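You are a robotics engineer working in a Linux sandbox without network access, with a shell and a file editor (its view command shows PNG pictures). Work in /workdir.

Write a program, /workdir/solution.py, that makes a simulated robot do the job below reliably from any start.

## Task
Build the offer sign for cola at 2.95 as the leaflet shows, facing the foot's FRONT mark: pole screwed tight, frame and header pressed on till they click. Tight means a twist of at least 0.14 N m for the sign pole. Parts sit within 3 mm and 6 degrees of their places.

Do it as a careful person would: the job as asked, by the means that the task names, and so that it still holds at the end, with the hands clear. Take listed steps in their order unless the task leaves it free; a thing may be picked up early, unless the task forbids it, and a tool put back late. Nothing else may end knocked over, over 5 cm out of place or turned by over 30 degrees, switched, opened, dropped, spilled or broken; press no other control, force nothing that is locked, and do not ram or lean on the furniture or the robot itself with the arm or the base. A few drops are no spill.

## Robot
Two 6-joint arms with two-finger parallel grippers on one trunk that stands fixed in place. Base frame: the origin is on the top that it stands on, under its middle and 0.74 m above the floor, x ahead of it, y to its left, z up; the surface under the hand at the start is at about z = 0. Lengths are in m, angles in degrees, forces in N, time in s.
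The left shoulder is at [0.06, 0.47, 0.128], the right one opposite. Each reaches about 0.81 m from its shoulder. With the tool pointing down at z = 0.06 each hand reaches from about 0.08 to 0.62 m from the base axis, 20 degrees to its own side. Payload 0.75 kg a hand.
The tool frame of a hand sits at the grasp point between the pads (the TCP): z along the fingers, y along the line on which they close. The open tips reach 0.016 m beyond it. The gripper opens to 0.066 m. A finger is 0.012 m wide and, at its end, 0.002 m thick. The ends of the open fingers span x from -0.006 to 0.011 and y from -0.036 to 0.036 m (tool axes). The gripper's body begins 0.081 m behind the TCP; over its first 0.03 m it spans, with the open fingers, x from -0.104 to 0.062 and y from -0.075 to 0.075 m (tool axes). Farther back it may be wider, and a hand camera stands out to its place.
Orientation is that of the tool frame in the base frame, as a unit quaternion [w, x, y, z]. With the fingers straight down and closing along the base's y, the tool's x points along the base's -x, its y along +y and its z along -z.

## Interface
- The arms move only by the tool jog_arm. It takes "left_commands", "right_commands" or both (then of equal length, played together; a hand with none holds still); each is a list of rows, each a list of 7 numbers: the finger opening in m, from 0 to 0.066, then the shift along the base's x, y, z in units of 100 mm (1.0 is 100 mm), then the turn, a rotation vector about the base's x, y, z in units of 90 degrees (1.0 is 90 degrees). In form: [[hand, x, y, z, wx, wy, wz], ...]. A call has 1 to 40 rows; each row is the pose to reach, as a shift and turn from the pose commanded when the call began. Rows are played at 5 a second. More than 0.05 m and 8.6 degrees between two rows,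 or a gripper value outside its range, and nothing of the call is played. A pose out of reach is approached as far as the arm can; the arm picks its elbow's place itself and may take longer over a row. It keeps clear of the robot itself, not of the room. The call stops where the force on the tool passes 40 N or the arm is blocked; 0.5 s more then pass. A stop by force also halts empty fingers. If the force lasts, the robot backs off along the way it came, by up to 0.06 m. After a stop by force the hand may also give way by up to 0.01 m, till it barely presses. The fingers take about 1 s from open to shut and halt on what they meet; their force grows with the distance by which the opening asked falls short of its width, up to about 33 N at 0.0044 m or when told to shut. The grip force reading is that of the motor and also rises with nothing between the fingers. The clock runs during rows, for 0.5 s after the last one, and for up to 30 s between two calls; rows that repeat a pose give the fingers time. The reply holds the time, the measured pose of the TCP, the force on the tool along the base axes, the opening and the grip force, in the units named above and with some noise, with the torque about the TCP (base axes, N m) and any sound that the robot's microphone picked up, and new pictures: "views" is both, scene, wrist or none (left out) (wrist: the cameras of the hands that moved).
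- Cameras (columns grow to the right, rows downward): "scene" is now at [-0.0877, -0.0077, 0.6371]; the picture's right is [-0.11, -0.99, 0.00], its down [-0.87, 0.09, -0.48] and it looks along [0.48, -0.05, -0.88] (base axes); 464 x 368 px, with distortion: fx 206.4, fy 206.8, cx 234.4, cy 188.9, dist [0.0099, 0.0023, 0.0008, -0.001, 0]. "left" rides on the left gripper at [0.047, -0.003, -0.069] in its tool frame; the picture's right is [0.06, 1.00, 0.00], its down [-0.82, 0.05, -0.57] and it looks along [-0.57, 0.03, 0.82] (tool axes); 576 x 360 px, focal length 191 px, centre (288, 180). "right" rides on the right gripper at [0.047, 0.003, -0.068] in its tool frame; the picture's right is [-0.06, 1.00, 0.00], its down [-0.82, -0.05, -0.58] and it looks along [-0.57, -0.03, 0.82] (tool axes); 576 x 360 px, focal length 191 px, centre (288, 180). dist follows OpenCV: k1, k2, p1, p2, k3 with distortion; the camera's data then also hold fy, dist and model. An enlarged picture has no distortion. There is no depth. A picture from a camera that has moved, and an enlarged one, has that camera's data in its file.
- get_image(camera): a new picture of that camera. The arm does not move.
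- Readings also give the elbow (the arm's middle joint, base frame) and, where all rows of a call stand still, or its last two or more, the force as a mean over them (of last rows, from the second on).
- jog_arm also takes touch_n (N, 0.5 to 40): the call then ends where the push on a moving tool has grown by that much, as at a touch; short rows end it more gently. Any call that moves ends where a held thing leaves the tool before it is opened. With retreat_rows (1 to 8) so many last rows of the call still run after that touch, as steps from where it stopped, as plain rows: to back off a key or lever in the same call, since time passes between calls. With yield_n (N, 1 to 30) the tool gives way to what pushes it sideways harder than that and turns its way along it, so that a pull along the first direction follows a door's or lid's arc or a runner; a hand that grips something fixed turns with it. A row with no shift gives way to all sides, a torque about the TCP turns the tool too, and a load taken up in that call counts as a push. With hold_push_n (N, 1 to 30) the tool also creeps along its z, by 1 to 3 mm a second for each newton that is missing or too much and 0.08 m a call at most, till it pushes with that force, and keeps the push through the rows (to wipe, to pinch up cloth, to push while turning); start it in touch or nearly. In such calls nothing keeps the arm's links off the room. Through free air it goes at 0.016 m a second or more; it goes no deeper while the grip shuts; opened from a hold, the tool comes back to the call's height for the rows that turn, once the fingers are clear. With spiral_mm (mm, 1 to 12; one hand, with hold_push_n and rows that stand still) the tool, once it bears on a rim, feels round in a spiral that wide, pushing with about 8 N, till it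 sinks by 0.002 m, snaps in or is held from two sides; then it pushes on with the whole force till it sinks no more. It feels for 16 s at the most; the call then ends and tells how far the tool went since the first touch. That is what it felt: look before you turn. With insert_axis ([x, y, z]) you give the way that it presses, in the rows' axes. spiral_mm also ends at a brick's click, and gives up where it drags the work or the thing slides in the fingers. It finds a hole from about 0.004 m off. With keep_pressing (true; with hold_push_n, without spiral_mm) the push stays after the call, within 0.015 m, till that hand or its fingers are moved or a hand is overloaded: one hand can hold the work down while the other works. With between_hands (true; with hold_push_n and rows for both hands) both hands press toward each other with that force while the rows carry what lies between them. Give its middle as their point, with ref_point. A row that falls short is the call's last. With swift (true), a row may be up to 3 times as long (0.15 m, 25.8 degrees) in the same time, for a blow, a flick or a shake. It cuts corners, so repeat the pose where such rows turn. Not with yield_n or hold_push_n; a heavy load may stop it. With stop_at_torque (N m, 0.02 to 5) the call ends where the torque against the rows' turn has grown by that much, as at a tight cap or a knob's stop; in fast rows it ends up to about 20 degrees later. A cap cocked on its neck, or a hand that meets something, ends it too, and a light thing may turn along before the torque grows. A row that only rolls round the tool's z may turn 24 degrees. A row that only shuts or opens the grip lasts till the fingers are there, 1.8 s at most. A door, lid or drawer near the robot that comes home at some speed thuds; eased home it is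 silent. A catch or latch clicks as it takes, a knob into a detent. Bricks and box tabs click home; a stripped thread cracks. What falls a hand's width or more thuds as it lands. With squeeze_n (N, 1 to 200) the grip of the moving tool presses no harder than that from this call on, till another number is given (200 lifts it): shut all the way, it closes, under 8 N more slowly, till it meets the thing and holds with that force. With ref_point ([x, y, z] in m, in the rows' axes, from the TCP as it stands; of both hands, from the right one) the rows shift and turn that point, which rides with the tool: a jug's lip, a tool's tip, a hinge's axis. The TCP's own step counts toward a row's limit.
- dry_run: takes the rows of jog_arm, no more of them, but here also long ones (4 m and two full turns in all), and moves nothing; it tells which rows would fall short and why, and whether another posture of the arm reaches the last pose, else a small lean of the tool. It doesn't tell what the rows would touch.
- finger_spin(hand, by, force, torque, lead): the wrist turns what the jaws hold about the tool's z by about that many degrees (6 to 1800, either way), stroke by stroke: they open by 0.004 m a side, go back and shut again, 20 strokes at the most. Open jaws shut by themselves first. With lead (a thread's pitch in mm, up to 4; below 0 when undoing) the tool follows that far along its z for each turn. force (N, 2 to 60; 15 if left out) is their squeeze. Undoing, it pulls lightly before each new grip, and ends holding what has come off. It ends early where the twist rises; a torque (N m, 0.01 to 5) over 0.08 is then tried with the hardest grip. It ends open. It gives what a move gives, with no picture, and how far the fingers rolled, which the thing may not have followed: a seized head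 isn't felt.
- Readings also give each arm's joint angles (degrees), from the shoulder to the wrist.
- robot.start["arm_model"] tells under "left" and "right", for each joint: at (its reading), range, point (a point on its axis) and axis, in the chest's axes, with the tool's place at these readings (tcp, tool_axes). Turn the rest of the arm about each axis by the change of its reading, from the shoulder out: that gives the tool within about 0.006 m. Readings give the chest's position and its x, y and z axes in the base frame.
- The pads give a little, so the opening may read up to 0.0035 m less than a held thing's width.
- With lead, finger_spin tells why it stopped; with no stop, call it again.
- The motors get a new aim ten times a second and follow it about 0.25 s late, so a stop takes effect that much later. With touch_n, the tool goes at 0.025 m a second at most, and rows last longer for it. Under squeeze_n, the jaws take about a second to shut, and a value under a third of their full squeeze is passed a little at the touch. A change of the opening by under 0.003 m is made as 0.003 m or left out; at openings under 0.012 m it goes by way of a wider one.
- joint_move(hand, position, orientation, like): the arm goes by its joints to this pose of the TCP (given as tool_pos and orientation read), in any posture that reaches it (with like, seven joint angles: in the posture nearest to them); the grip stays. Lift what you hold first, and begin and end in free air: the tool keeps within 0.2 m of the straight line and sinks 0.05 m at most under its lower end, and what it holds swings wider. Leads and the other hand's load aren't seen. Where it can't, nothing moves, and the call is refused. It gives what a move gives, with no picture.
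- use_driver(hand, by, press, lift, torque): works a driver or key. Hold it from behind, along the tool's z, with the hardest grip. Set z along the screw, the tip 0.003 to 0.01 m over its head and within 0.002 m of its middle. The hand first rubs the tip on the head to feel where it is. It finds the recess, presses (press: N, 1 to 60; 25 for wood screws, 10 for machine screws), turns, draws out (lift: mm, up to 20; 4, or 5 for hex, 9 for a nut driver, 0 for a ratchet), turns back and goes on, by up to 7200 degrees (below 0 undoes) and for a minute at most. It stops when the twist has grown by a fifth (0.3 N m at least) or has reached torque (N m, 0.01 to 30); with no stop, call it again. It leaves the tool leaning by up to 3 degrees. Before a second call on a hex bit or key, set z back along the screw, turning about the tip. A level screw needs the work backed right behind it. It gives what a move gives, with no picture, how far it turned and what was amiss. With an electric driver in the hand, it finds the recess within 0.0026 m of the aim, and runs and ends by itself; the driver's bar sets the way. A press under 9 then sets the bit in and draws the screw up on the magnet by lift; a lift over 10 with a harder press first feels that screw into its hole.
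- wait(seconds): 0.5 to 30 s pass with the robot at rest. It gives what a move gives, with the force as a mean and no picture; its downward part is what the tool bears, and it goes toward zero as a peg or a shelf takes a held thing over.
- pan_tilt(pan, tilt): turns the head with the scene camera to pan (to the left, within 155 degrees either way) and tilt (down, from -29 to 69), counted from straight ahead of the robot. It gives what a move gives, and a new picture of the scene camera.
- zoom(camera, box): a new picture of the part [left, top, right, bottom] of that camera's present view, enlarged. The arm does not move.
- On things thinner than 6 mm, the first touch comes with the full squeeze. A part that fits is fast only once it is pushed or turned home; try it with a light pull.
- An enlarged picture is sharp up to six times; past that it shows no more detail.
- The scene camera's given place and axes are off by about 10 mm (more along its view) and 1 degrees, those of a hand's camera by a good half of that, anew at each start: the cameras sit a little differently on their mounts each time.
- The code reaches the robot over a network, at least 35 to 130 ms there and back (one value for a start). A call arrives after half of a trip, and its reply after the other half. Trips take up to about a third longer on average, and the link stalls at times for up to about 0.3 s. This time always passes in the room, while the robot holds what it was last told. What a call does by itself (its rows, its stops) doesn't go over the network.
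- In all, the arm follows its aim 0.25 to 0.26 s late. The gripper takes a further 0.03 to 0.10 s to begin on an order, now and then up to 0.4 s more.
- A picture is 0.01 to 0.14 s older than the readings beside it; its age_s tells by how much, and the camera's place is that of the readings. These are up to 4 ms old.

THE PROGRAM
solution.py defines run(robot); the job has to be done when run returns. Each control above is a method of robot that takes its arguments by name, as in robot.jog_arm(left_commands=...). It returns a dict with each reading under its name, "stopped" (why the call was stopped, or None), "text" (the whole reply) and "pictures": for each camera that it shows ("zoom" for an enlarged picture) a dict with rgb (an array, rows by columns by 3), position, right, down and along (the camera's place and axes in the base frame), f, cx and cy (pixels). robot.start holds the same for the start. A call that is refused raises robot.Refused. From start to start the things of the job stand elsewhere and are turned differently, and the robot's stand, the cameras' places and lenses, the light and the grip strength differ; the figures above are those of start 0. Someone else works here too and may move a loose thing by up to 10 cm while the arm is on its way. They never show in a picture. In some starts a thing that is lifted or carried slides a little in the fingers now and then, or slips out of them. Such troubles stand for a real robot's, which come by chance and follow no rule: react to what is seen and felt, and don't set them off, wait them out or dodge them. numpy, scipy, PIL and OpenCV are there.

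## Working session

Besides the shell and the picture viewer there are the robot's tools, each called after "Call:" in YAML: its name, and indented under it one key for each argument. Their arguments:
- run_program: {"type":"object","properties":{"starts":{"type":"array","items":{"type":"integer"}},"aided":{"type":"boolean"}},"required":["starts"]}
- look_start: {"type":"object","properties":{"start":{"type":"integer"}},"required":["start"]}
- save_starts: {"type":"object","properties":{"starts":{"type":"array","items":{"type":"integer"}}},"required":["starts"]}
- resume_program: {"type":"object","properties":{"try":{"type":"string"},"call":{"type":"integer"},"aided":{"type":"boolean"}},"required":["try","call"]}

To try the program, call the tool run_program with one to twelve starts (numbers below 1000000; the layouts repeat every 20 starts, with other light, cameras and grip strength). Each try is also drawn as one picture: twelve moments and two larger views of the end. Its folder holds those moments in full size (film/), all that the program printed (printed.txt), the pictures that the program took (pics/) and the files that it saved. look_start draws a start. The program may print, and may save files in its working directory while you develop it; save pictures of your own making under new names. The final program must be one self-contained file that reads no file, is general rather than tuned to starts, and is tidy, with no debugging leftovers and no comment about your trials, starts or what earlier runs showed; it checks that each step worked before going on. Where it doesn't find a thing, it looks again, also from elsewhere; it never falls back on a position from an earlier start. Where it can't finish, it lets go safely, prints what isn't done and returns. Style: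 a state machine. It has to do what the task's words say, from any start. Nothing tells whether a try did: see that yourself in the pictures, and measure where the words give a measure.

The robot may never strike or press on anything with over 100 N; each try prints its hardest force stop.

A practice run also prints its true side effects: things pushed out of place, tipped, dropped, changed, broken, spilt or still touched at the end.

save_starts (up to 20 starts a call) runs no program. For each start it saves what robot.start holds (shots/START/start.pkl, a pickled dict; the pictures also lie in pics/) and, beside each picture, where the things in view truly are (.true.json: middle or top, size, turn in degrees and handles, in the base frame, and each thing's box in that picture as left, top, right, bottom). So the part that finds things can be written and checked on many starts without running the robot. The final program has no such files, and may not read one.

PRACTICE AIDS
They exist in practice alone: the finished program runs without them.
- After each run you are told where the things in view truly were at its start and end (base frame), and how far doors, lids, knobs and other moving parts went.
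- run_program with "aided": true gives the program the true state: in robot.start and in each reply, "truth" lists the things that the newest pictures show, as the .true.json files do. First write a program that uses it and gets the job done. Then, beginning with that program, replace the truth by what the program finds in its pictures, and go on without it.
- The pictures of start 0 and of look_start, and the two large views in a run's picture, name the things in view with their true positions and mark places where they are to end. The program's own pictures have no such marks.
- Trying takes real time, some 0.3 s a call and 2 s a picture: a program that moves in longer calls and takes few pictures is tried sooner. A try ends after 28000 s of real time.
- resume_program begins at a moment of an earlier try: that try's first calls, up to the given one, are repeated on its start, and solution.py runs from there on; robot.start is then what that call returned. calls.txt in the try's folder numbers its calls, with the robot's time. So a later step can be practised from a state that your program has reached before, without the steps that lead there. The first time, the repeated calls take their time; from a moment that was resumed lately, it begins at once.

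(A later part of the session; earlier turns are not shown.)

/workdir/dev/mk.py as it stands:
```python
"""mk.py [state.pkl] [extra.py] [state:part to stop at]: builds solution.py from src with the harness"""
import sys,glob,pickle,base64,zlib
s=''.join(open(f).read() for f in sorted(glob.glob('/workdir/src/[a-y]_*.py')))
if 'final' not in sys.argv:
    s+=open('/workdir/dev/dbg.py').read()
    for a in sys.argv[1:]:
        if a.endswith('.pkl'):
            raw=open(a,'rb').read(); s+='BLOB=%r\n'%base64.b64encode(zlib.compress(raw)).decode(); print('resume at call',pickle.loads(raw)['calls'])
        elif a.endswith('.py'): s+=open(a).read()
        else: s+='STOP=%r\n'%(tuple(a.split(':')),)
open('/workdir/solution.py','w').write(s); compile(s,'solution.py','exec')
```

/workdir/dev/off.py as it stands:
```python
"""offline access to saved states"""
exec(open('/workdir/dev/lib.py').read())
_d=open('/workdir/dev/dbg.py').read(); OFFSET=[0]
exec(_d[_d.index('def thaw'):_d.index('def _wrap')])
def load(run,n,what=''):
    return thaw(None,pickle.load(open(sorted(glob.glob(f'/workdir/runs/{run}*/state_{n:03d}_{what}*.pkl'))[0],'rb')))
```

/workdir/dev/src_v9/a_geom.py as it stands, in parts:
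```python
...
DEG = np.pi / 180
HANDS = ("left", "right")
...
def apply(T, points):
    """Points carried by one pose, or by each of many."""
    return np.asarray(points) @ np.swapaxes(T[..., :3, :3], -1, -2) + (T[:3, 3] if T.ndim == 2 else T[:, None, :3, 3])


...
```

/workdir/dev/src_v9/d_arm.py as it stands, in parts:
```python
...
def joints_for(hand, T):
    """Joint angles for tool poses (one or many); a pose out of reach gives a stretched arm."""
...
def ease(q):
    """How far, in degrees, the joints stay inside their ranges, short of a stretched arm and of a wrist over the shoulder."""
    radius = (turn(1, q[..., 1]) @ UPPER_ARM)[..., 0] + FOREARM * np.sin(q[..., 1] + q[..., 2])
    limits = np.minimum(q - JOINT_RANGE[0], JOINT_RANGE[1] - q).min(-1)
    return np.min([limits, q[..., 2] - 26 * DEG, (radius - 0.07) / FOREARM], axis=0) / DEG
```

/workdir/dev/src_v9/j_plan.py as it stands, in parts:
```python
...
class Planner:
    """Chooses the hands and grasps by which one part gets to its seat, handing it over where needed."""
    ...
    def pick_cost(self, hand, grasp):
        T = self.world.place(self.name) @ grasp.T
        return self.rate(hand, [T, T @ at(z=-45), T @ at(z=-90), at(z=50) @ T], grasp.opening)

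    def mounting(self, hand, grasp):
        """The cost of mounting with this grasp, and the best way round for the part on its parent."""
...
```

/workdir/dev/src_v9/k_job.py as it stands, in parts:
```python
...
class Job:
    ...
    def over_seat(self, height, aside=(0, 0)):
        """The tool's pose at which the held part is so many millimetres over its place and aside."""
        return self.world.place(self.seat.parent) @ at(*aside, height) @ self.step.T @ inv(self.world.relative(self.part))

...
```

View /workdir/pics/m.png

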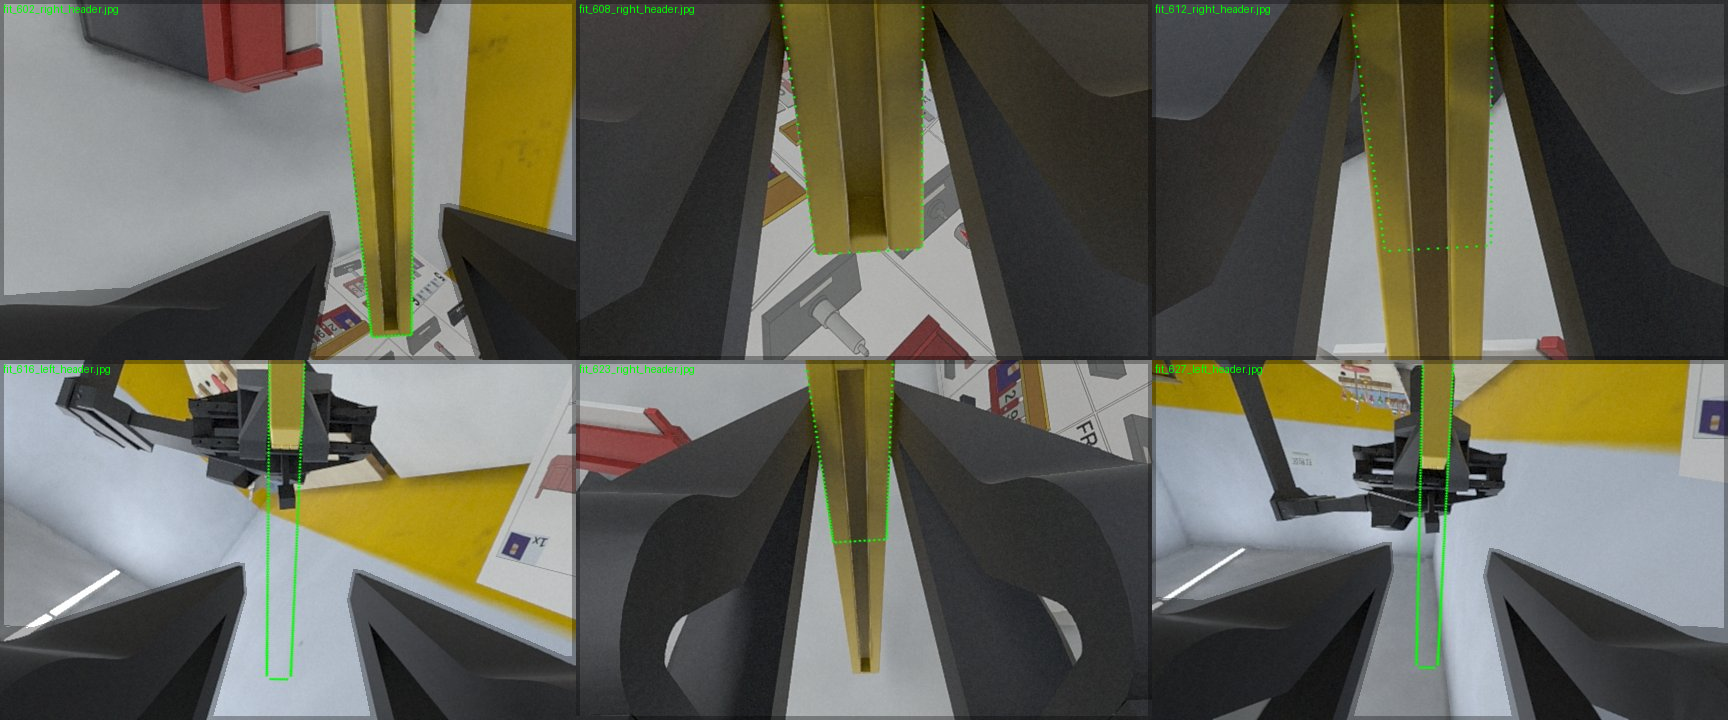

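```bash
cd /workdir && cat dev/log.sh; awk '/== pick five/,/== check five/' runs/042_start119/printed.txt | cut -c1-230
```

```text
#!/bin/bash
# log.sh RUN [from] [to]
cat /workdir/runs/$1*/printed.txt | sed 's/  */ /g; s/\. / /g; s/\.\]/]/g; s/-0 /0 /g; s/\[ /[/g' | cut -c1-${4:-190} | sed -n "${2:-1},${3:-100000}p"
== pick five #424 t=756.2 cpu=97 right pad [ 0.  0. 60.] z [ 0.5  0.  -0.9] x [-0.9  0.  -0.5] open 24
    #428 right sees holder: q 0.86 off [ 0.4 -4.1 -0.5  0.7 -0.1  0.2] chi 2 
    #428 right sees five: q 0.87 off [ 0.   0.1 -0.5 -0.4 -0.1 -0.1] chi 1 
    #431 right sees five: q 0.82 off [-0.3  0.3 -0.8  0.   0.3 -0. ] chi 1 
      there? False [ -4.5   1.8 -24.5   0.5   0.3   0.3]
    #434 arrive right: [-2.7  0.1  1.4] [-1.5 -0.1  1.3] [-1.1  0.1  0.6  0.2  0.2  0.1]
    #436 right sees five: q 0.85 off [ 0.1  0.8 -0.2  0.1  0.1 -0.1] chi 0 
      there? True [-1.1 -0.2  0.7  0.1  0.2  0. ]
    #438 right shut on 2.9 force 33.1
    #441 right sees five: q 0.67 off [ 0.3  1.5 -0.1  0.1 -0.2  0.8] chi 2 
== mount five #441 t=780.9 cpu=98 right pad [ 1.3 -0.2 58.1] z [ 0.5 -0.  -0.9] x [-0.9  0.  -0.5] open 24
    #447 right sees foot: q 0.00 off [0. 0. 0. 0. 0. 0.] chi 0 REJECTED
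    #447 right sees frame: q 0.88 off [ 2.7 -1.2 -1.1 -0.4 -0.  -0.2] chi 0 
    #447 right sees five: q 0.76 off [-0.9 -0.5 -0.2 -0.1 -0.1 -0.5] chi 3 
    #450 left sees foot: q 0.99 off [-1.4 -0.1  0.1 -0.   0.1 -0.1] chi 0 
    #450 left sees frame: q 0.88 off [-0.  -0.5 -0.1  0.1 -0.   0.1] chi 0 
    #450 left sees five: q 0.87 off [-0.6 -1.2  0.1  0.2 -0.5 -0.1] chi 1 
    #450 MISPLACED [ 2.3  8.4 86.8 -1.4  0.  -0.2] in hand [ 1.2  0.2 -0.6 -0.2  0.  -0.1]
Setback in mount: the right arm is held back.
== recover five #454 t=807.1 cpu=100 
== survey five #457 t=817.6 cpu=101 
== mount five #457 t=817.6 cpu=101 right pad [ 2.4 -0.1 58.2] z [ 0.5 -0.  -0.9] x [-0.9  0.  -0.5] open 24
    #463 right sees foot: q 0.00 off [0. 0. 0. 0. 0. 0.] chi 0 REJECTED
    #463 right sees frame: q 0.85 off [ 0.2  0.7 -0.3 -0.   0.2 -0.3] chi 0 
    #463 right sees five: q 0.78 off [-0.2 -0.1  0.2  0.  -0.1 -0.2] chi 0 
    #466 left sees foot: q 0.99 off [-0.  -0.2  0.2 -0.1  0.1  0.2] chi 0 
    #466 left sees frame: q 0.89 off [-0.1 -0.4 -0.2  0.1 -0.1  0.2] chi 0 
    #466 left sees five: q 0.95 off [ 0.1 -0.9  0.   0.1  0.1 -0.2] chi 1 
    #466 MISPLACED [10.8  2.6 94.5  0.2  0.1  0.4] in hand [ 1.2  0.1 -0.6 -0.1  0.  -0. ]
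    #468 jog_arm t=835.9 stopped=None | right hand out of reach, approached as far as the arm can: row 4 (row 4: the arm is stretched; short by 0.007 m and 1.0 degrees)
Error ine 893, in play
    self.command_anew(hand)
    ~~~~~~~~~~~~~~~~~^^^^^^
  File "solution.py", line 903, in command_anew
    self.call("joint_move", hand=hand, position=T[:3, 3].tolist(), orientation=[w, x, y, z], like=self.readings[hand + "_joint angles"])
    ~~~~~~~~~^^^^^^^^^^^^^^^^^^^^^^^^^^^^^^^^^^^^^^^^^^^^^^^^^^^^^^^^^^^^^^^^^^^^^^^^^^^^^^^^^^^^^^^^^^^^^^^^^^^^^^^^^^^^^^^^^^^^^^^^^^^
  File "solution.py", line 2235, in _logged
    r = _call(self, control, **k); LOG.append(control)
  File "solution.py", line 870, in call
    return self.take(getattr(self.robot, control)(**arguments))
                     ~~~~~~~~~~~~~~~~~~~~~~~~~~~~^^^^^^^^^^^^^
    return self._answer()
           ~~~~~~~~~~~~^^
Refused: it found no way there; nothing moved

Setback in mount: it found no way there; nothing moved.
== recover five #468 t=835.9 cpu=103 
== survey five #471 t=846.7 cpu=103 
== mount five #471 t=846.7 cpu=103 right pad [ 2.5 -0.1 58.2] z [ 0.5 -0.  -0.9] x [-0.9  0.  -0.5] open 24
    #477 right sees foot: q 0.00 off [0. 0. 0. 0. 0. 0.] chi 0 REJECTED
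    #477 right sees frame: q 0.94 off [-0.5 -0.1 -0.3 -0.1  0.3 -0.1] chi 0 
    #477 right sees five: q 0.79 off [-0.1 -0.1  0.3  0.  -0.2 -0.1] chi 0 
    #480 left sees foot: q 0.00 off [0. 0. 0. 0. 0. 0.] chi 0 REJECTED
    #480 left sees frame: q 0.88 off [ 0.  -0.   0.2 -0.1  0.   0.2] chi 0 
    #480 left sees five: q 0.84 off [ 0.5 -0.9  0.1  0.1 -0.1 -0.1] chi 1 
    #480 MISPLACED [-7.6 11.  85.9  1.2 -1.3 -0.2] in hand [ 1.   0.1 -0.6 -0.  -0.1  0. ]
    #487 arrive right: [ 2.2 -3.3 -9.5] [-1.6 -1.4 -4.8] [-1.4 -0.8 -2.7] [-1.2 -0.7 -4.8] [-1.8 -1.5 -3.6] [-1.2 -1.4 -4.1] [-2.7 -2.5 -5.2 -0.6  0.5  0.1]
    #489 arrive right: [-1.4 -2.2  1.9] [-0.5  0.3 -2.5 -0.4  0.3 -0.2]
    #492 right sees foot: q 0.00 off [0. 0. 0. 0. 0. 0.] chi 0 REJECTED
    #492 right sees frame: q 0.67 off [-1.1 -0.3  1.4 -0.1 -0.   0.1] chi 1 
    #492 right sees five: q 0.82 off [ 0.2  0.7 -2.4  0.9 -1.9  0.2] chi 12 
    #495 left sees foot: q 0.98 off [ 0.1  0.3 -0.   0.  -0.  -0. ] chi 0 
    #495 left sees frame: q 0.88 off [ 0.3  0.5 -0.  -0.1 -0.1  0. ] chi 2 
    #495 left sees five: q 0.83 off [ 0.8  0.6 -4.1  0.2 -1.   0.1] chi 6 
    #495 MISPLACED [ 0.7  0.5 44.   0.  -0.7 -0.1] in hand [ 1.1  0.6  0.9 -0.5 -1.2  0.1]
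      there? True [ 0.7  0.5 -7.   0.  -0.7 -0.1]
    #501 arrive right: [-0.5 -1.6  0.8] [-1.   0.9 -0.9] [ 0.1  0.  -3.1] [-0.7 -0.2 -2.1] [ 0.4 -0.9 -4.4] [ 0.  -0.2 -2.6 -0.   0.  -0.1]
    #502 push 0: off [ 0.6  0.7 -4.4 -0.4  0.3 -0.1] F [4.1, 6.7, 2.3]
    #505 right sees foot: q 0.00 off [0. 0. 0. 0. 0. 0.] chi 0 REJECTED
    #505 right sees frame: q 0.75 off [-1.4 -0.5 -0.9 -0.2  0.2 -0. ] chi 1 
    #505 right sees five: q 0.71 off [-0.3  0.1 -1.1  0.2 -0.4  0.2] chi 2 
    #508 left sees foot: q 0.99 off [ 0.1  0.2 -0.   0.  -0.  -0.1] chi 0 
    #508 left sees frame: q 0.90 off [-0.1 -0.  -0.1 -0.  -0.   0. ] chi 1 
    #508 left sees five: q 0.87 off [-0.5 -0.3 -0.5  0.  -0.  -0. ] chi 0 
    #508 MISPLACED [ 0.4  0.  28.7 -0.1  0.2  0. ] in hand [ 1.7  0.7  1.1 -0.6 -1.3  0. ]
== press five #508 t=910.6 cpu=108 
    #510 push -3: off [-0.2 -0.4  0.  -0.2  0.2 -0.5] F [-1.6, -5.4, -2.0]
== check five #513 t=919.1 cpu=108 
```

```bash
cd /workdir && awk '/== pick frame/,/== mount frame/' runs/042_start30/printed.txt | cut -c1-260; sed -n 168,178p runs/042_start30/calls.txt | cut -c1-250; cat src/d_arm.py
```

```text
== pick frame #162 t=303.8 cpu=45 left pad [-65.   14.2   9. ] z [ 0.3 -1.   0. ] x [-1.  -0.3  0. ] open 38
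    #165 examined frame by left: best 0.85 flipped 0.46 elsewhere 0.52 on None mid [ 29.4 200.    8.7] z [-1.   0.2 -0.1] y [-0.1  0.   1. ] cpu 48
    #165 left sees frame: q 0.76 off [ 0.1  0.1  2.  -0.2 -0.5  0.1] chi 1 
    #168 left sees frame: q 0.73 off [ 0.5 -0.5  0.5 -0.2 -0.   0. ] chi 0 
      there? False [  6.1  -3.9 -29.1   1.    0.7   0.3]
    #170 arrive left: [ 3.9 -5.6 -0.4] [0.  0.9 0.6 0.2 0.  0.2]
    #172 left sees frame: q 0.71 off [ 0.8  0.3 -0.3  0.1 -0.   0.1] chi 1 
      there? True [-0.2  0.3  0.6  0.2 -0.1  0.3]
    #174 jog_arm t=324.9 stopped=stopped in row 1 (left hand): the force on the tool passed its limit at 40 N (the readings are from after the stop); the commanded pose is now the measured one | 
    #174 left shut on 17.3 force 32.4
    #177 left sees frame: q 0.65 off [-0.8 -0.2  0.5 -0.1  0.8 -0.2] chi 1 
== hand_over frame #177 t=327.8 cpu=52 right pad [ 0.  0. 14.] z [ 0.  0. -1.] x [-1.  0.  0.] open 44
    #180 left sees frame: q 0.73 off [-0.4 -0.8 -0.5 -0.4  0.4 -0.2] chi 1 
    #184 right sees frame: q 0.93 off [ 6.5 -0.9 -3.6 -1.3 -0.4  1.1] chi 3 
    #187 right sees frame: q 0.89 off [ 0.4 -0.4 -0.3 -0.2 -0.1 -0.2] chi 1 
      there? False [ -2.2   2.  -32.   -0.5  -0.2  -0.6]
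    #193 arrive right: [-1.4 -3.7 -0.9] [ 0.2 -1.   2. ] [-0.6 -3.4  3. ] [ 1.8  1.  -1.3] [-1.7  0.   0.8] [-1.3  0.4 -0.3 -0.1  0.1 -0.1]
    #195 right sees frame: q 0.85 off [ 0.  -0.4 -0.2 -0.3  0.2 -0.1] chi 2 
      there? True [-0.8  0.7  0.2 -0.2 -0.1 -0.3]
    #197 right shut on 23.5 force 32.8
    #201 right sees frame: q 0.83 off [-1.4 -0.4  1.8 -0.3 -0.7 -0.6] chi 1 
== mount frame #202 t=381.8 cpu=57 right pad [ 1.4 -0.  12. ] z [-0. -0. -1.] x [-1. -0.  0.] open 44
168 315.1 s zoom
169 317.9 s jog_arm
170 320.8 s jog_arm
171 321.9 s wait
172 322.0 s zoom
173 323.9 s jog_arm
174 324.9 s jog_arm
175 326.7 s jog_arm
176 327.8 s wait
177 327.9 s zoom
178 336.9 s jog_arm


# ---------------------------------------------------------------- the arms

SHOULDER = {"left": np.array([0.06, 0.47, 0.128]), "right": np.array([0.06, -0.47, 0.128])}
UPPER_ARM, FOREARM, HAND_LENGTH = np.array([0.06, 0, 0.3]), 0.3, 0.2
JOINT_RANGE = np.array([[-172, -100, 6, -172, 8, -172], [172, 68, 172, 172, 123, 172]]) * DEG


def links(hand, q):
    """Elbow, wrist and tool pose at joint angles q (one set or many)."""
    q = np.asarray(q)
    R = turn(2, q[..., 0]) @ turn(1, q[..., 1])
    elbow = SHOULDER[hand] + R @ UPPER_ARM
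    R = R @ turn(1, q[..., 2])
    wrist = elbow + FOREARM * R[..., 2]
    T = np.zeros(q.shape[:-1] + (4, 4))
    T[..., :3, :3] = R @ turn(2, q[..., 3]) @ turn(1, q[..., 4]) @ turn(2, q[..., 5])
    T[..., :3, 3], T[..., 3, 3] = wrist + HAND_LENGTH * T[..., :3, 2], 1
    return elbow, wrist, T


def tool_at(hand, q):
    return links(hand, q)[2]


def joints_for(hand, T):
    """Joint angles for tool poses (one or many); a pose out of reach gives a stretched arm."""
    T = np.asarray(T)
    w = T[..., :3, 3] - HAND_LENGTH * T[..., :3, 2] - SHOULDER[hand]
    upper, bend = np.linalg.norm(UPPER_ARM), np.arctan2(UPPER_ARM[0], UPPER_ARM[2])
    d, lean = np.linalg.norm(w, axis=-1), np.arctan2(np.hypot(w[..., 0], w[..., 1]), w[..., 2])
    first = lean - np.arccos(np.clip((upper ** 2 + d * d - FOREARM ** 2) / (2 * upper * d), -1, 1))
    second = lean + np.arccos(np.clip((FOREARM ** 2 + d * d - upper ** 2) / (2 * FOREARM * d), -1, 1))
    swing = np.arctan2(w[..., 1], w[..., 0])
    M = np.swapaxes(turn(2, swing) @ turn(1, second), -1, -2) @ T[..., :3, :3]
    return np.stack([swing, first - bend, second - first + bend, np.arctan2(M[..., 1, 2], M[..., 0, 2]),
                     np.arccos(np.clip(M[..., 2, 2], -1, 1)), np.arctan2(M[..., 2, 1], -M[..., 2, 0])], axis=-1)


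def ease(q):
    """How far, in degrees, the joints stay inside their ranges, short of a stretched arm and of a wrist over the shoulder."""
    radius = (turn(1, q[..., 1]) @ UPPER_ARM)[..., 0] + FOREARM * np.sin(q[..., 1] + q[..., 2])
    limits = np.minimum(q - JOINT_RANGE[0], JOINT_RANGE[1] - q).min(-1)
    return np.min([limits, q[..., 2] - 26 * DEG, (radius - 0.07) / FOREARM], axis=0) / DEG
```

```bash
cd /workdir && export OMP_NUM_THREADS=1 OPENBLAS_NUM_THREADS=1 && cat > dev/t_x.py <<'EOF'
exec(open('dev/off.py').read())
job=load('042_start119',441,'mount')
w=job.world; c=job.cell
print('zero',w.x[w.zero['right']]/DEG,'lead',c.lead['right']/DEG)
for h in (0,45,89,99):
    q=joints_for('right',job.over_seat(h)); print(h,(q/DEG).round(0),ease(q).round(1),ease(q-w.x[w.zero['right']]).round(1))
job=load('042_start119',424,'pick'); 
p=Planner(job.cell,'five')
for hand in HANDS:
    for i,g in enumerate(p.grasps):
        if g.mounts:
            m=p.mounting(hand,g)[0]; k=p.pick_cost(hand,g)
            if m<20: print(hand,i,(apply(g.T,[.002,0,.008])*1e3).round(),g.T[:3,2].round(1),g.T[:3,0].round(1),'cost %.1f mount %.1f pick %.1f'%(g.cost,m,k))
EOF
python3 dev/t_x.py; cat dev/t_plan.py
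```

```text
zero [ 0.134 -0.114  0.099 -0.549 -2.481  1.189] lead [ 0.393 -1.261  2.051 -1.075 -2.062  1.228]
0 [ 62.  33.  59. -24.  69.  53.] 33.2 33.1
45 [ 62.  33.  50. -23.  77.  49.] 23.6 23.5
89 [ 62.  37.  35. -22.  88.  45.] 8.7 8.6
99 [ 62.  39.  29. -22.  91.  44.] 3.3 3.2
right 3 [ 0.  0. 60.] [ 0.5  0.  -0.9] [-0.9  0.  -0.5] cost 0.4 mount 1.7 pick 0.4
right 11 [ 0.  0. 60.] [ 0.5  0.  -0.9] [0.9 0.  0.5] cost 0.4 mount 1.3 pick inf
right 17 [-9.  0. 59.] [ 0.5  0.  -0.9] [-0.9  0.  -0.5] cost 1.3 mount 1.3 pick 0.6
right 25 [-9.  0. 59.] [ 0.5  0.  -0.9] [0.9 0.  0.5] cost 1.3 mount 1.2 pick inf
right 31 [ 9.  0. 59.] [ 0.5  0.  -0.9] [-0.9  0.  -0.5] cost 1.3 mount 9.0 pick 0.2
right 39 [ 9.  0. 59.] [ 0.5  0.  -0.9] [0.9 0.  0.5] cost 1.3 mount 8.1 pick 1.9
exec(open('/workdir/dev/t_survey.py').read().replace("if __name__=='__main__':","if 0:"))
def desc(g):
    p=apply(g.T,[.002,0,.008])*1e3; z=g.T[:3,2]; return f"{p[0]:.0f},{p[1]:.0f},{p[2]:.0f}/{np.arccos(-z[2])/DEG:.0f}"
def be(c,hand,T,path=True):
    q=joints_for(hand,T); ok=not path or c.space(hand).path(c.posture(hand),q) is not None
    c.world.joints[hand]=q-c.world.x[c.world.zero[hand]]; return '' if ok else ' NOPATH'
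for i in map(int,sys.argv[1:]):
    c=restored(i); w=c.world; print('==',i,end=' ')
    for name,seat in SEATS.items():
        t0=time.time(); out=[]
        try:
            while True:
                P=Planner(c,name); s=P.next_step(); o=OTHER[s.hand]
                if s.state!='hand_over': out.append(be(c,o,PARKED[o]))
                c.readings[s.hand+'_width']=s.grasp.opening
                if s.state=='mount':
                    c.readings[s.hand+'_width']=s.grasp.width; c.readings[o+'_width']=.066
                    T=w.place(seat.parent)@s.T@s.grasp.T
                    out.append('M q3=%.0f e%.0f'%(joints_for(s.hand,T)[2]/DEG,ease(joints_for(s.hand,T)))+be(c,s.hand,at(z=seat.entry+40)@T))
                    c.grip=lambda h,o_: None; c.travel=lambda h,U: be(c,h,U,False)
                    L=look_out(c,o,apply(w.place(seat.parent)@s.T,seat.entry*MM*Z),[T[:3,1],-T[:3,1]])
                    out.append('NOLOOK' if L=='scene' else 'L%.0f'%(np.arccos(abs(w.place(o)[:3,2]@T[:3,1]))/DEG))
                    be(c,s.hand,T@at(z=-45),False); c.readings[s.hand+'_width']=s.grasp.width+.02; break
                out.append(f'{s.state} {s.hand[0]} {desc(s.grasp)}')
                if s.state=='hand_over': out.append(be(c,s.hand,PARKED[s.hand])+be(c,o,s.T@inv(w.relative(name))))
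                G=w.place(name)@s.grasp.T; out.append(be(c,s.hand,G@at(z=-90)))
                be(c,s.hand,at(z=50)@G if s.state=='pick' else G,False); c.readings[s.hand+'_width']=s.grasp.width
                if s.state=='hand_over': be(c,o,w.place(o)@at(z=-45),False); c.readings[o+'_width']=c.grasp[o].width+.02
                c.grasp[s.hand]=s.grasp; w.put(name,SHAPES[name],s.hand,inv(s.grasp.T),spread(1,1,1,1,1,1))
        except Trouble as e: out.append('FAILED')
        out.append('%.0fs'%(time.time()-t0))
        w.put(name,SHAPES[name],seat.parent,seat.T,spread(1,1,1,1,1,1))
        print(name,' '.join(filter(None,out)).replace('hand_over','HO').replace('pick ',''),end='; ' if name!='header' else '\n',flush=True)
```

```bash
cd /workdir && cat src/f_space.py src/e_world.py
```

```text
# ---------------------------------------------------------------- clearance and paths

PALM = np.array([(-30, 24, -76, 76, -104, -75), (20, 63, -14, 14, -92, -62),
                 (-118, -30, -33, 33, -145, -95), (-40, 28, -35, 35, -220, -100)]).reshape(-1, 3, 2) * MM
FINGER = np.array([(-5, 9.4, 0, 4.5, 8, 16), (-8, 11, 0, 8, 0, 8), (-11.4, 13, 0, 12.5, -10, 0),
                   (-16, 16, 0, 18, -22, -10), (-24, 24, 0, 24, -36, -22), (-32, 32, 0, 30, -75, -36)]).reshape(-1, 3, 2) * MM
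FIXTURES = [(T, np.reshape(boxes, (-1, 3, 2)) * MM) for T, boxes in (
    (at(), [(-48, 48, -18, 18, 0, 65), (-18, 18, -48, 48, 0, 65), (-36, 36, -36, 36, 0, 65)]),
    (at(10, R=ry(-18)), [(-40, 32, -32, 32, 60, 400), (-40, 32, -32, 32, 400, 650)]),
    (at(), [(-250, 20, -90, 90, 560, 750)]),
    *((at(60, side * 470), [(-100, 102, -102, 102, 0, 10), (-185, 75, -72, 72, 0, 130)]) for side in (1, -1)))]
FINGER_SHADOWS = [np.array([(x, y, z) for z, xs, ys in levels for x in xs for y in ys]) * MM for levels in (
    ((16.5, (-3, 8.6), (-0.7, 2.4)), (-42, (-24, 20), (4.5, 28))), ((-36, (0, 21), (4.5, 34)), (-52, (0, 32), (5.5, 34))))]
LINK_RADIUS = 0.04


def skin(boxes, spacing):
    """Points on the surfaces of boxes."""
    points = []
    for box in boxes:
        grid = np.array(list(itertools.product(*(np.linspace(a, b, int((b - a) / spacing) + 2) for a, b in box))))
        points.append(grid[np.isclose(grid[..., None], box).any((1, 2))])
    return np.vstack(points)


PALM_SKIN = skin(PALM, 0.02)
FINGER_SKIN = np.vstack([skin(FINGER[:3], 0.007), skin(FINGER[3:], 0.014)])


def finger_points(width, points=FINGER_SKIN):
    return np.vstack([(points + [0, width / 2, 0]) * [1, side, 1] for side in (-1, 1)])


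def hand_points(width):
    return np.vstack([finger_points(width), PALM_SKIN])


def hand_boxes(width):
    finger = FINGER + np.array([0, width / 2, 0])[:, None]
    return np.vstack([PALM, finger, np.sort(finger * np.array([1, -1, 1])[:, None], axis=2)])


def arm_boxes(hand, q, width):
    """An arm as obstacles: pairs of a pose and the boxes in it."""
    elbow, wrist, T = links(hand, q)
    solids = [(T, hand_boxes(width))]
    for a, b in ((SHOULDER[hand], elbow), (elbow, wrist)):
        z = unit(b - a)
        y = np.array([-np.sin(q[0]), np.cos(q[0]), 0])
        box = np.array([[(0, 0), (0, 0), (0, np.linalg.norm(b - a))]]) + [-LINK_RADIUS, LINK_RADIUS]
        solids.append((pose(a, np.c_[np.cross(y, z), y, z]), box))
    return solids


def gap(points, solids, far=0.06):
    """The least distance from each set of points to any of the solids, up to far."""
    least = np.full(points.shape[:-1], far)
    for T, boxes in solids:
        local = (points - T[:3, 3]) @ T[:3, :3]
        near = ((local > boxes[..., 0].min(0) - far) & (local < boxes[..., 1].max(0) + far)).all(-1)
        if near.any():
            beyond = np.maximum(boxes[..., 0] - local[near][:, None], local[near][:, None] - boxes[..., 1])
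            distance = np.linalg.norm(np.maximum(beyond, 0), axis=2) + np.minimum(beyond.max(2), 0)
            least[near] = np.minimum(least[near], distance.min(1))
    return least.min(-1)


class Space:
    """The room that one arm, with given points on its tool, has among given solids."""

    def __init__(self, hand, points, solids):
        self.hand, self.points, self.solids = hand, points, solids

    def clearance(self, q, table=0.0):
        """For each set of joint angles, the least distance to a solid or to the table at this height."""
        q = np.reshape(q, (-1, 6))
        elbow, wrist, T = links(self.hand, q)
        points = apply(T, self.points)
        forearm = elbow[:, None] + np.linspace(0, 1, 8)[:, None] * (wrist - elbow)[:, None]
        return np.min([gap(points, self.solids), points[..., 2].min(1) - table,
                       gap(forearm, self.solids, 0.1) - LINK_RADIUS], axis=0)

    def sweep(self, a, b):
        """Joint angles from a to b, so dense that no point of the hand jumps over 15 mm."""
        count = int(np.abs(b - a) @ [0.6, 0.6, 0.5, 0.25, 0.25, 0.15] / 0.015) + 2
        return np.linspace(a, b, count)

    def exits(self, q):
        """Postures by way of which the arm may leave or reach this one: lifted, drawn back or folded."""
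        T = tool_at(self.hand, q)
        lifted = joints_for(self.hand, [at(z=z) @ T for z in (25, 50, 100, 180)] + [T @ at(z=-50)])
        return [exit_ for exit_ in (*lifted, np.r_[q[0], -25 * DEG, 95 * DEG, q[3:]]) if ease(exit_) > -5]

    def path(self, start, goal, margin=0.025):
        """Joint angles through which the arm passes freely from start to goal, or None."""
        tools, room = tool_at(self.hand, np.array([start, goal])), self.clearance([start, goal])
        least_ease = min(-5, ease(start) - 1, ease(goal) - 1)

        @functools.cache
        def free(a, b):
            q = self.sweep(np.array(a), np.array(b))
            away = np.linalg.norm(tool_at(self.hand, q)[:, None, :3, 3] - tools[:, :3, 3], axis=2)
            need = np.minimum(np.minimum(room - MM, np.maximum(room - 0.01, 0.004)) + 0.1 * away, margin).min(1)
            return ease(q).min() > least_ease and all((self.clearance(q[i::6]) >= need[i::6]).all() for i in (0, 3, 1, 4, 2, 5) if i < len(q))

        ups, downs = self.exits(start), self.exits(goal)
        vias = (start + goal) / 2 + RANDOM.normal(0, 0.35, (150, 6))
        vias = vias[(ease(vias) > 10) & (np.abs(tool_at(self.hand, vias)[:, 2, 3] - 0.29) < 0.1)]
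        vias = [q for q in vias[:30] if self.clearance(q)[0] > margin]
        routes = [np.array([start, *up, *via, *down, goal]) for up in [[], *zip(ups)] for down in [[], *zip(downs)] for via in [[], *zip(vias)]]
        for route in sorted(routes, key=lambda route: np.linalg.norm(np.diff(route, axis=0), axis=1).sum()):
            if all(free(tuple(a), tuple(b)) for a, b in zip(route, route[1:])):
                return route
        return None


# ---------------------------------------------------------------- what the robot knows

class Thing:
    def __init__(self, shape, parent, reference, index):
        self.shape, self.parent, self.reference, self.index = shape, parent, reference, index


class World:
    """A Kalman filter over the joints' zero errors, the cameras' mounts and the poses of the things.

    A thing's pose counts from its parent: the base (None), a hand or another thing.
    """

    def __init__(self):
        self.x, self.P, self.things, self.slots, self.joints = np.zeros(0), np.zeros((0, 0)), {}, {}, {}
        self.zero = {hand: self.grow(np.array([0.8, 0.8, 0.8, 2.5, 2.5, 3]) * DEG) for hand in HANDS}
        self.mount = {hand: self.grow(spread(5, 5, 5, 0.6, 0.6, 0.6)) for hand in HANDS}
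        self.mount["scene"] = self.grow(spread(8, 8, 12, 1, 1, 1))

    def grow(self, sigma):
        self.x, self.P = np.r_[self.x, np.zeros(6)], np.pad(self.P, (0, 6))
        index = np.arange(len(self.x) - 6, len(self.x))
        self.P[index, index] = sigma ** 2
        return index

    def put(self, name, shape, parent, T, sigma):
        """Sets a thing down at T in its parent's frame, forgetting where it was."""
        if name not in self.slots:
            self.slots[name] = self.grow(sigma)
        index = self.slots[name]
        self.x[index], self.P[index], self.P[:, index] = 0, 0, 0
        self.P[index, index] = sigma ** 2
        self.things[name] = Thing(shape, parent, T, index)

    def doubt(self, name, sigma):
        index = self.things[name].index
        self.P[index, index] += sigma ** 2

    def loosen(self, hand, angle):
        """The joints' errors change with the posture; angle is how far the arm moves."""
        self.P[self.zero[hand], self.zero[hand]] += (np.array([0.15, 0.2, 0.2, 0.5, 0.5, 0.3]) * DEG) ** 2 * min(angle, 1)

    def relative(self, name, x=None):
        """A thing's pose in its parent's frame. What a hand holds turns about the fingers."""
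        thing = self.things[name]
        step = (self.x if x is None else x)[thing.index]
        return moved(np.eye(4), step) @ thing.reference if thing.parent in HANDS else moved(thing.reference, step)

    def place(self, name, x=None):
        """The true pose of a thing or of a hand's tool in the base frame."""
        x = self.x if x is None else x
        if name is None:
            return np.eye(4)
        if name in HANDS:
            return tool_at(name, self.joints[name] + x[self.zero[name]])
        return self.place(self.things[name].parent, x) @ self.relative(name, x)

    def lineage(self, name):
        """The name and all that it rides on."""
        if name is None:
            return []
        return [name] + ([] if name in HANDS else self.lineage(self.things[name].parent))

    def riders(self, name):
        """All that rides on a thing or a hand."""
        direct = [other for other, thing in self.things.items() if thing.parent == name]
        return direct + [rider for other in direct for rider in self.riders(other)]

    def camera(self, camera, nominal, x=None):
        """A camera's true pose, from its nominal one in the tool frame (scene: in the base frame)."""
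        error = moved(np.eye(4), (self.x if x is None else x)[self.mount[camera]])
        return self.place(camera if camera in HANDS else None, x) @ nominal @ error

    def expect(self, name, camera, nominal):
        """How the pose in which a camera sees a thing varies with the filter's state."""
        expected, eye = self.place(name), self.camera(camera, nominal)
        blocks = [self.zero[n] if n in HANDS else self.things[n].index for n in self.lineage(name)]
        J = np.zeros((6, len(self.x)))
        for i in np.unique(np.r_[(*blocks, self.mount[camera], self.zero.get(camera, []))]).astype(int):
            x = self.x + 1e-6 * (np.arange(len(self.x)) == i)
            J[:, i] = offset(eye @ inv(self.camera(camera, nominal, x)) @ self.place(name, x), expected) / 1e-6
        slack = spread(0.15, 0.15, 0.15, 0.1, 0.1, 0.1) * (1 if camera in HANDS else 4)
        return J, J @ self.P @ J.T + np.diag(slack ** 2)

    def learn(self, name, J, covariance, fit, blur):
        """Takes in a fit that was made under this covariance; blur is the covariance of the fit's own errors."""
        prior, soften = np.linalg.inv(covariance), np.linalg.inv(np.eye(6) + fit.information @ blur)
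        posterior, gain = np.linalg.inv(prior + soften @ fit.information), self.P @ J.T @ prior
        self.x = self.x + gain @ posterior @ soften @ (prior + fit.information) @ offset(fit.T, self.place(name))
        self.P = self.P - gain @ (covariance - posterior) @ gain.T
        self.P = (self.P + self.P.T) / 2

    def hand_to(self, name, parent, sigma):
        """Makes a thing ride on another parent from where it is."""
        self.put(name, self.things[name].shape, parent, inv(self.place(parent)) @ self.place(name), sigma)

    def carried(self, hand):
        return [name for name in self.riders(hand) if name in SHAPES]
```

```bash
cd /workdir && python3 dev/mk.py runs/042_start36/state_616_recover_header.pkl
```

```text
resume at call 616
```

Call:
resume_program:
  try: "runs/042_start36"
  call: 616

```text
start 36: the program ran to its end; ended at 1255 s after 96 calls; force stops 0; side effects: none; picture: runs/043_start36/film.png
truly, at the start (base frame, m): sign foot middle [0.192, 0.052, 0.016], turned 172.0 degrees; cola tile middle [0.253, -0.165, 0.043], turned -105.0 degrees; number two tile middle [0.176, -0.239, 0.043], turned -105.0 degrees; number nine tile middle [0.129, -0.203, 0.043], turned -105.0 degrees; number five tile middle [0.203, -0.138, 0.043], turned -105.0 degrees; sign pole middle [0.146, 0.218, 0.037], turned -110.0 degrees; price frame middle [0.281, 0.244, 0.008], turned -103.0 degrees; sign header middle [0.399, 0.277, 0.008], turned 82.0 degrees; tea tile middle [0.232, -0.242, 0.043], turned -105.0 degrees; number seven tile middle [0.19, -0.189, 0.043], turned -105.0 degrees; number three tile middle [0.145, -0.145, 0.043], turned -105.0 degrees; tile holder middle [0.19, -0.189, 0.011], turned -105.0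 degrees; leaflet middle [0.582, 0.145, 0.133], turned -93.0 degrees
truly, at the end (base frame, m): sign foot middle [0.188, 0.06, 0.016], turned 168.0 degrees; cola tile middle [0.247, 0.047, 0.131], turned 168.0 degrees; number two tile middle [0.194, 0.058, 0.131], turned 168.0 degrees; number nine tile middle [0.15, 0.068, 0.131], turned 168.0 degrees; number five tile middle [0.112, 0.076, 0.131], turned 168.0 degrees; sign pole middle [0.188, 0.06, 0.055], turned 41.0 degrees; price frame middle [0.188, 0.06, 0.123], turned 168.0 degrees; sign header middle [0.188, 0.06, 0.176], turned 168.0 degrees; tea tile middle [0.231, -0.243, 0.043], turned -106.0 degrees; number seven tile middle [0.189, -0.19, 0.043], turned -106.0 degrees; tile holder middle [0.189, -0.19, 0.011], turned -106.0 degrees; leaflet middle [0.582, 0.145, 0.133], turned -93.0 degrees; number three tile middle [0.145, -0.145, 0.043], turned -106.0 degrees
-2.7] [ 0.6 -1.5 -1.2] [0.2 1.  0.4] [ 2.  -0.2 -1.3] [-0.1  0.5 -0.1] [-0.  -0.3  0.8  0.   0.   0. ]
    #683 arrive left: [ 0.8 -1.6 -0.2] [-0.4  0.2 -1.  -0.1 -0.  -0.1]
    #686 left sees foot: q 1.15 off [ 0.8 -0.6  0.5 -0.1 -0.   0.1] chi 0 
    #686 left sees frame: q 0.00 off [0. 0. 0. 0. 0. 0.] chi 0 REJECTED
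    #686 left sees header: q 0.82 off [-1.2  0.3 -0.9 -0.  -0.2 -0.4] chi 6 
    #689 right sees foot: q 0.00 off [0. 0. 0. 0. 0. 0.] chi 0 REJECTED
    #689 right sees frame: q 0.85 off [-0.4 -0.6 -0.2  0.1 -0.1 -0. ] chi 4 
    #689 right sees header: q 0.69 off [ 0.5 -0.   0.5  0.1 -0.1 -0. ] chi 0 
      frame on foot [ 0.1  0.1  0.7 -0.2  0.  -0.6]
    #689 MISPLACED [ 0.  -0.3 12.9 -0.1 -0.3 -0.4] in hand [ 1.9 -0.3 -1.1  1.1 -0.1 -0.4]
      there? True [ 0.  -0.3 -2.1 -0.1 -0.3 -0.4]
    #691 arrive left: [-0.9  1.3 -1.1] [ 0.2  0.2 -0.7  0.2 -0.   0.2]
    #692 push -6: off [ 0.1  0.5  1.5 -0.3  0.1  0.3] F [0.7, -0.8, 15.6]
    #695 left sees foot: q 1.15 off [-0.3  0.   0.   0.   0.1  0. ] chi 0 
    #695 left sees frame: q 0.06 off [ 0.1  0.4  0.1 -0.2  0.1  0.1] chi 1 REJECTED
    #695 left sees header: q 0.83 off [-1.1  0.2 -0.9 -0.  -0.1 -0.3] chi 4 
    #698 right sees foot: q 0.00 off [0. 0. 0. 0. 0. 0.] chi 0 REJECTED
    #698 right sees frame: q 0.83 off [ 0.1  0.   0.2  0.  -0.1  0.1] chi 2 
    #698 right sees header: q 0.85 off [ 0.4 -0.4 -0.  -0.3 -0.3 -0.1] chi 1 
      frame on foot [ 0.1  0.1  0.7 -0.2  0.  -0.5]
    #698 MISPLACED [-0.3 -0.2  1.2  0.5  0.2 -0.1] in hand [ 1.8 -0.2 -0.7  0.9 -0.  -0.2]
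== press header #698 t=1229.3 cpu=31 
    #700 push -12: off [-0.   1.   1.2 -0.2  0.1  0.2] F [2.3, -5.7, 20.3]
    #701 jog_arm t=1235.4 stopped=None | heard: snap
    #701 push -17: off [ 0.4  0.9  0.3 -0.2 -0.   0.3] F [3.7, -10.4, 25.4]
== check header #704 t=1240.0 cpu=31 
    #707 left sees foot: q 1.15 off [-0.4  0.1  0.3  0.1  0.2 -0.1] chi 0 
    #707 left sees frame: q 0.26 off [ 0.2  0.8  0.4 -0.4  0.1 -0.2] chi 4 REJECTED
    #707 left sees header: q 0.97 off [-0.   0.5 -0.4 -0.3 -0.3  0. ] chi 1 
    #710 right sees foot: q 0.00 off [0. 0. 0. 0. 0. 0.] chi 0 REJECTED
    #710 right sees frame: q 0.84 off [-0.1 -0.7 -0.1  0.1 -0.1 -0.2] chi 1 
    #710 right sees header: q 0.83 off [ 0.6  0.1  0.5 -0.3  0.2  0. ] chi 2 
      frame on foot [ 0.1  0.1  0.7 -0.2  0.  -0.5]
    #710 MISPLACED [-0.3 -0.1  0.3  0.4 -0.   0.1]  [-0.3 -0.1  0.3  0.4 -0.   0.1]
== finish  #710 t=1243.2 cpu=33 
The sign is built.
```

```bash
cd /workdir && dev/log.sh 043 1 32 200; python3 dev/mk.py
```

```text
== recover header #616 t=1084.0 cpu=1 
== survey header #620 t=1098.0 cpu=1 
== hand_over header #620 t=1098.0 cpu=1 left pad [0 0 27] z [-0.3 0 -1 ] x [-1 0 0.3] open 36
 #621 jog_arm t=1100.5 stopped=stopped in row 8 (right hand): the held thing left the tool; the commanded pose is now the measured one | heard: thud, thud
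Setback in hand_over: the right arm was stopped.
== recover header #621 t=1100.5 cpu=1 
== survey header #624 t=1105.4 cpu=2 
 #625 changes at [318.2 -274.4 125.8] [384.1 270.3 128.6] [151.7 -148 10.4]
 #626 scene sees foot: q 0.00 off [0 0 0 0 0 0] chi 0 REJECTED
 #626 scene sees holder: q 0.87 off [-4.8 1.8 1.4 -0.2 0.1 -0.6] chi 2 
 #631 examined header by scene: best 1.22 flipped 1.22 elsewhere 0.00 on None mid [333.9 -277.5 7 ] z [-0.4 0.9 0 ] y [0 0 1] cpu 10
 #631 scene sees header: q 1.22 off [6.9 3.7 -1.8 0.8 0.9 0.5] chi 4 
== pick header #631 t=1105.4 cpu=11 right pad [-65 3.5 19 ] z [0 -1 0] x [1 0 0] open 58
 #634 right sees foot: q 0.00 off [0 0 0 0 0 0] chi 0 REJECTED
 #634 right sees holder: q 0.45 off [0.5 -0.4 -0.4 0 -0.1 0.2] chi 0 REJECTED
 #634 examined header by right: best 0.95 flipped 0.85 elsewhere 0.00 on None mid [336.6 -274.9 7.2] z [-0.5 0.9 0 ] y [0 0 1] cpu 16
 #634 right sees header: q 0.97 off [10 6.4 -1.5 0.5 0.3 1.3] chi 3 
 #637 right sees header: q 0.97 off [0.8 0.6 0.1 0.5 0.4 -0.1] chi 1 
 there? False [3.4 -0.9 -28 0.7 0.2 -0.5]
 #638 arrive right: [0.8 0 1.7 0 0.1 -0.4]
 #640 right sees header: q 0.82 off [0.6 0.7 0.3 0 -0.1 0 ] chi 1 
 there? True [1.7 -0.4 2.4 0 0.2 -0.4]
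 #642 right shut on 37.1 force 33.0
 #645 right sees header: q 0.82 off [0 0.3 0.4 0.2 -0.6 -0.3] chi 0 
== hand_over header #645 t=1137.6 cpu=17 left pad [0 0 27] z [-0.3 0 -1 ] x [-1 0 0.3] open 36
 #648 right sees header: q 0.84 off [-0.2 0.8 -0.8 -0.8 -1.3 -1.1] chi 2 
 #652 left sees header: q 0.87 off [0.6 4.4 1.4 0.1 -0.8 -1 ] chi 1 
 #655 left sees header: q 0.86 off [0 1.2 0.1 0 0 0.1] chi 1 
 there? False [2.6 0.5 -26.7 0 0.8 0.1]
 #657 arrive left: [2.8 -4.2 0.7] [0 0.1 0 0.2 0.1 -0.3]
 #659 left sees header: q 0.81 off [-0.5 0.4 0.6 0.1 0.1 0 ] chi 1 
 there? True [1.5 -0.2 1.1 -0.1 0.2 -0.4]
```

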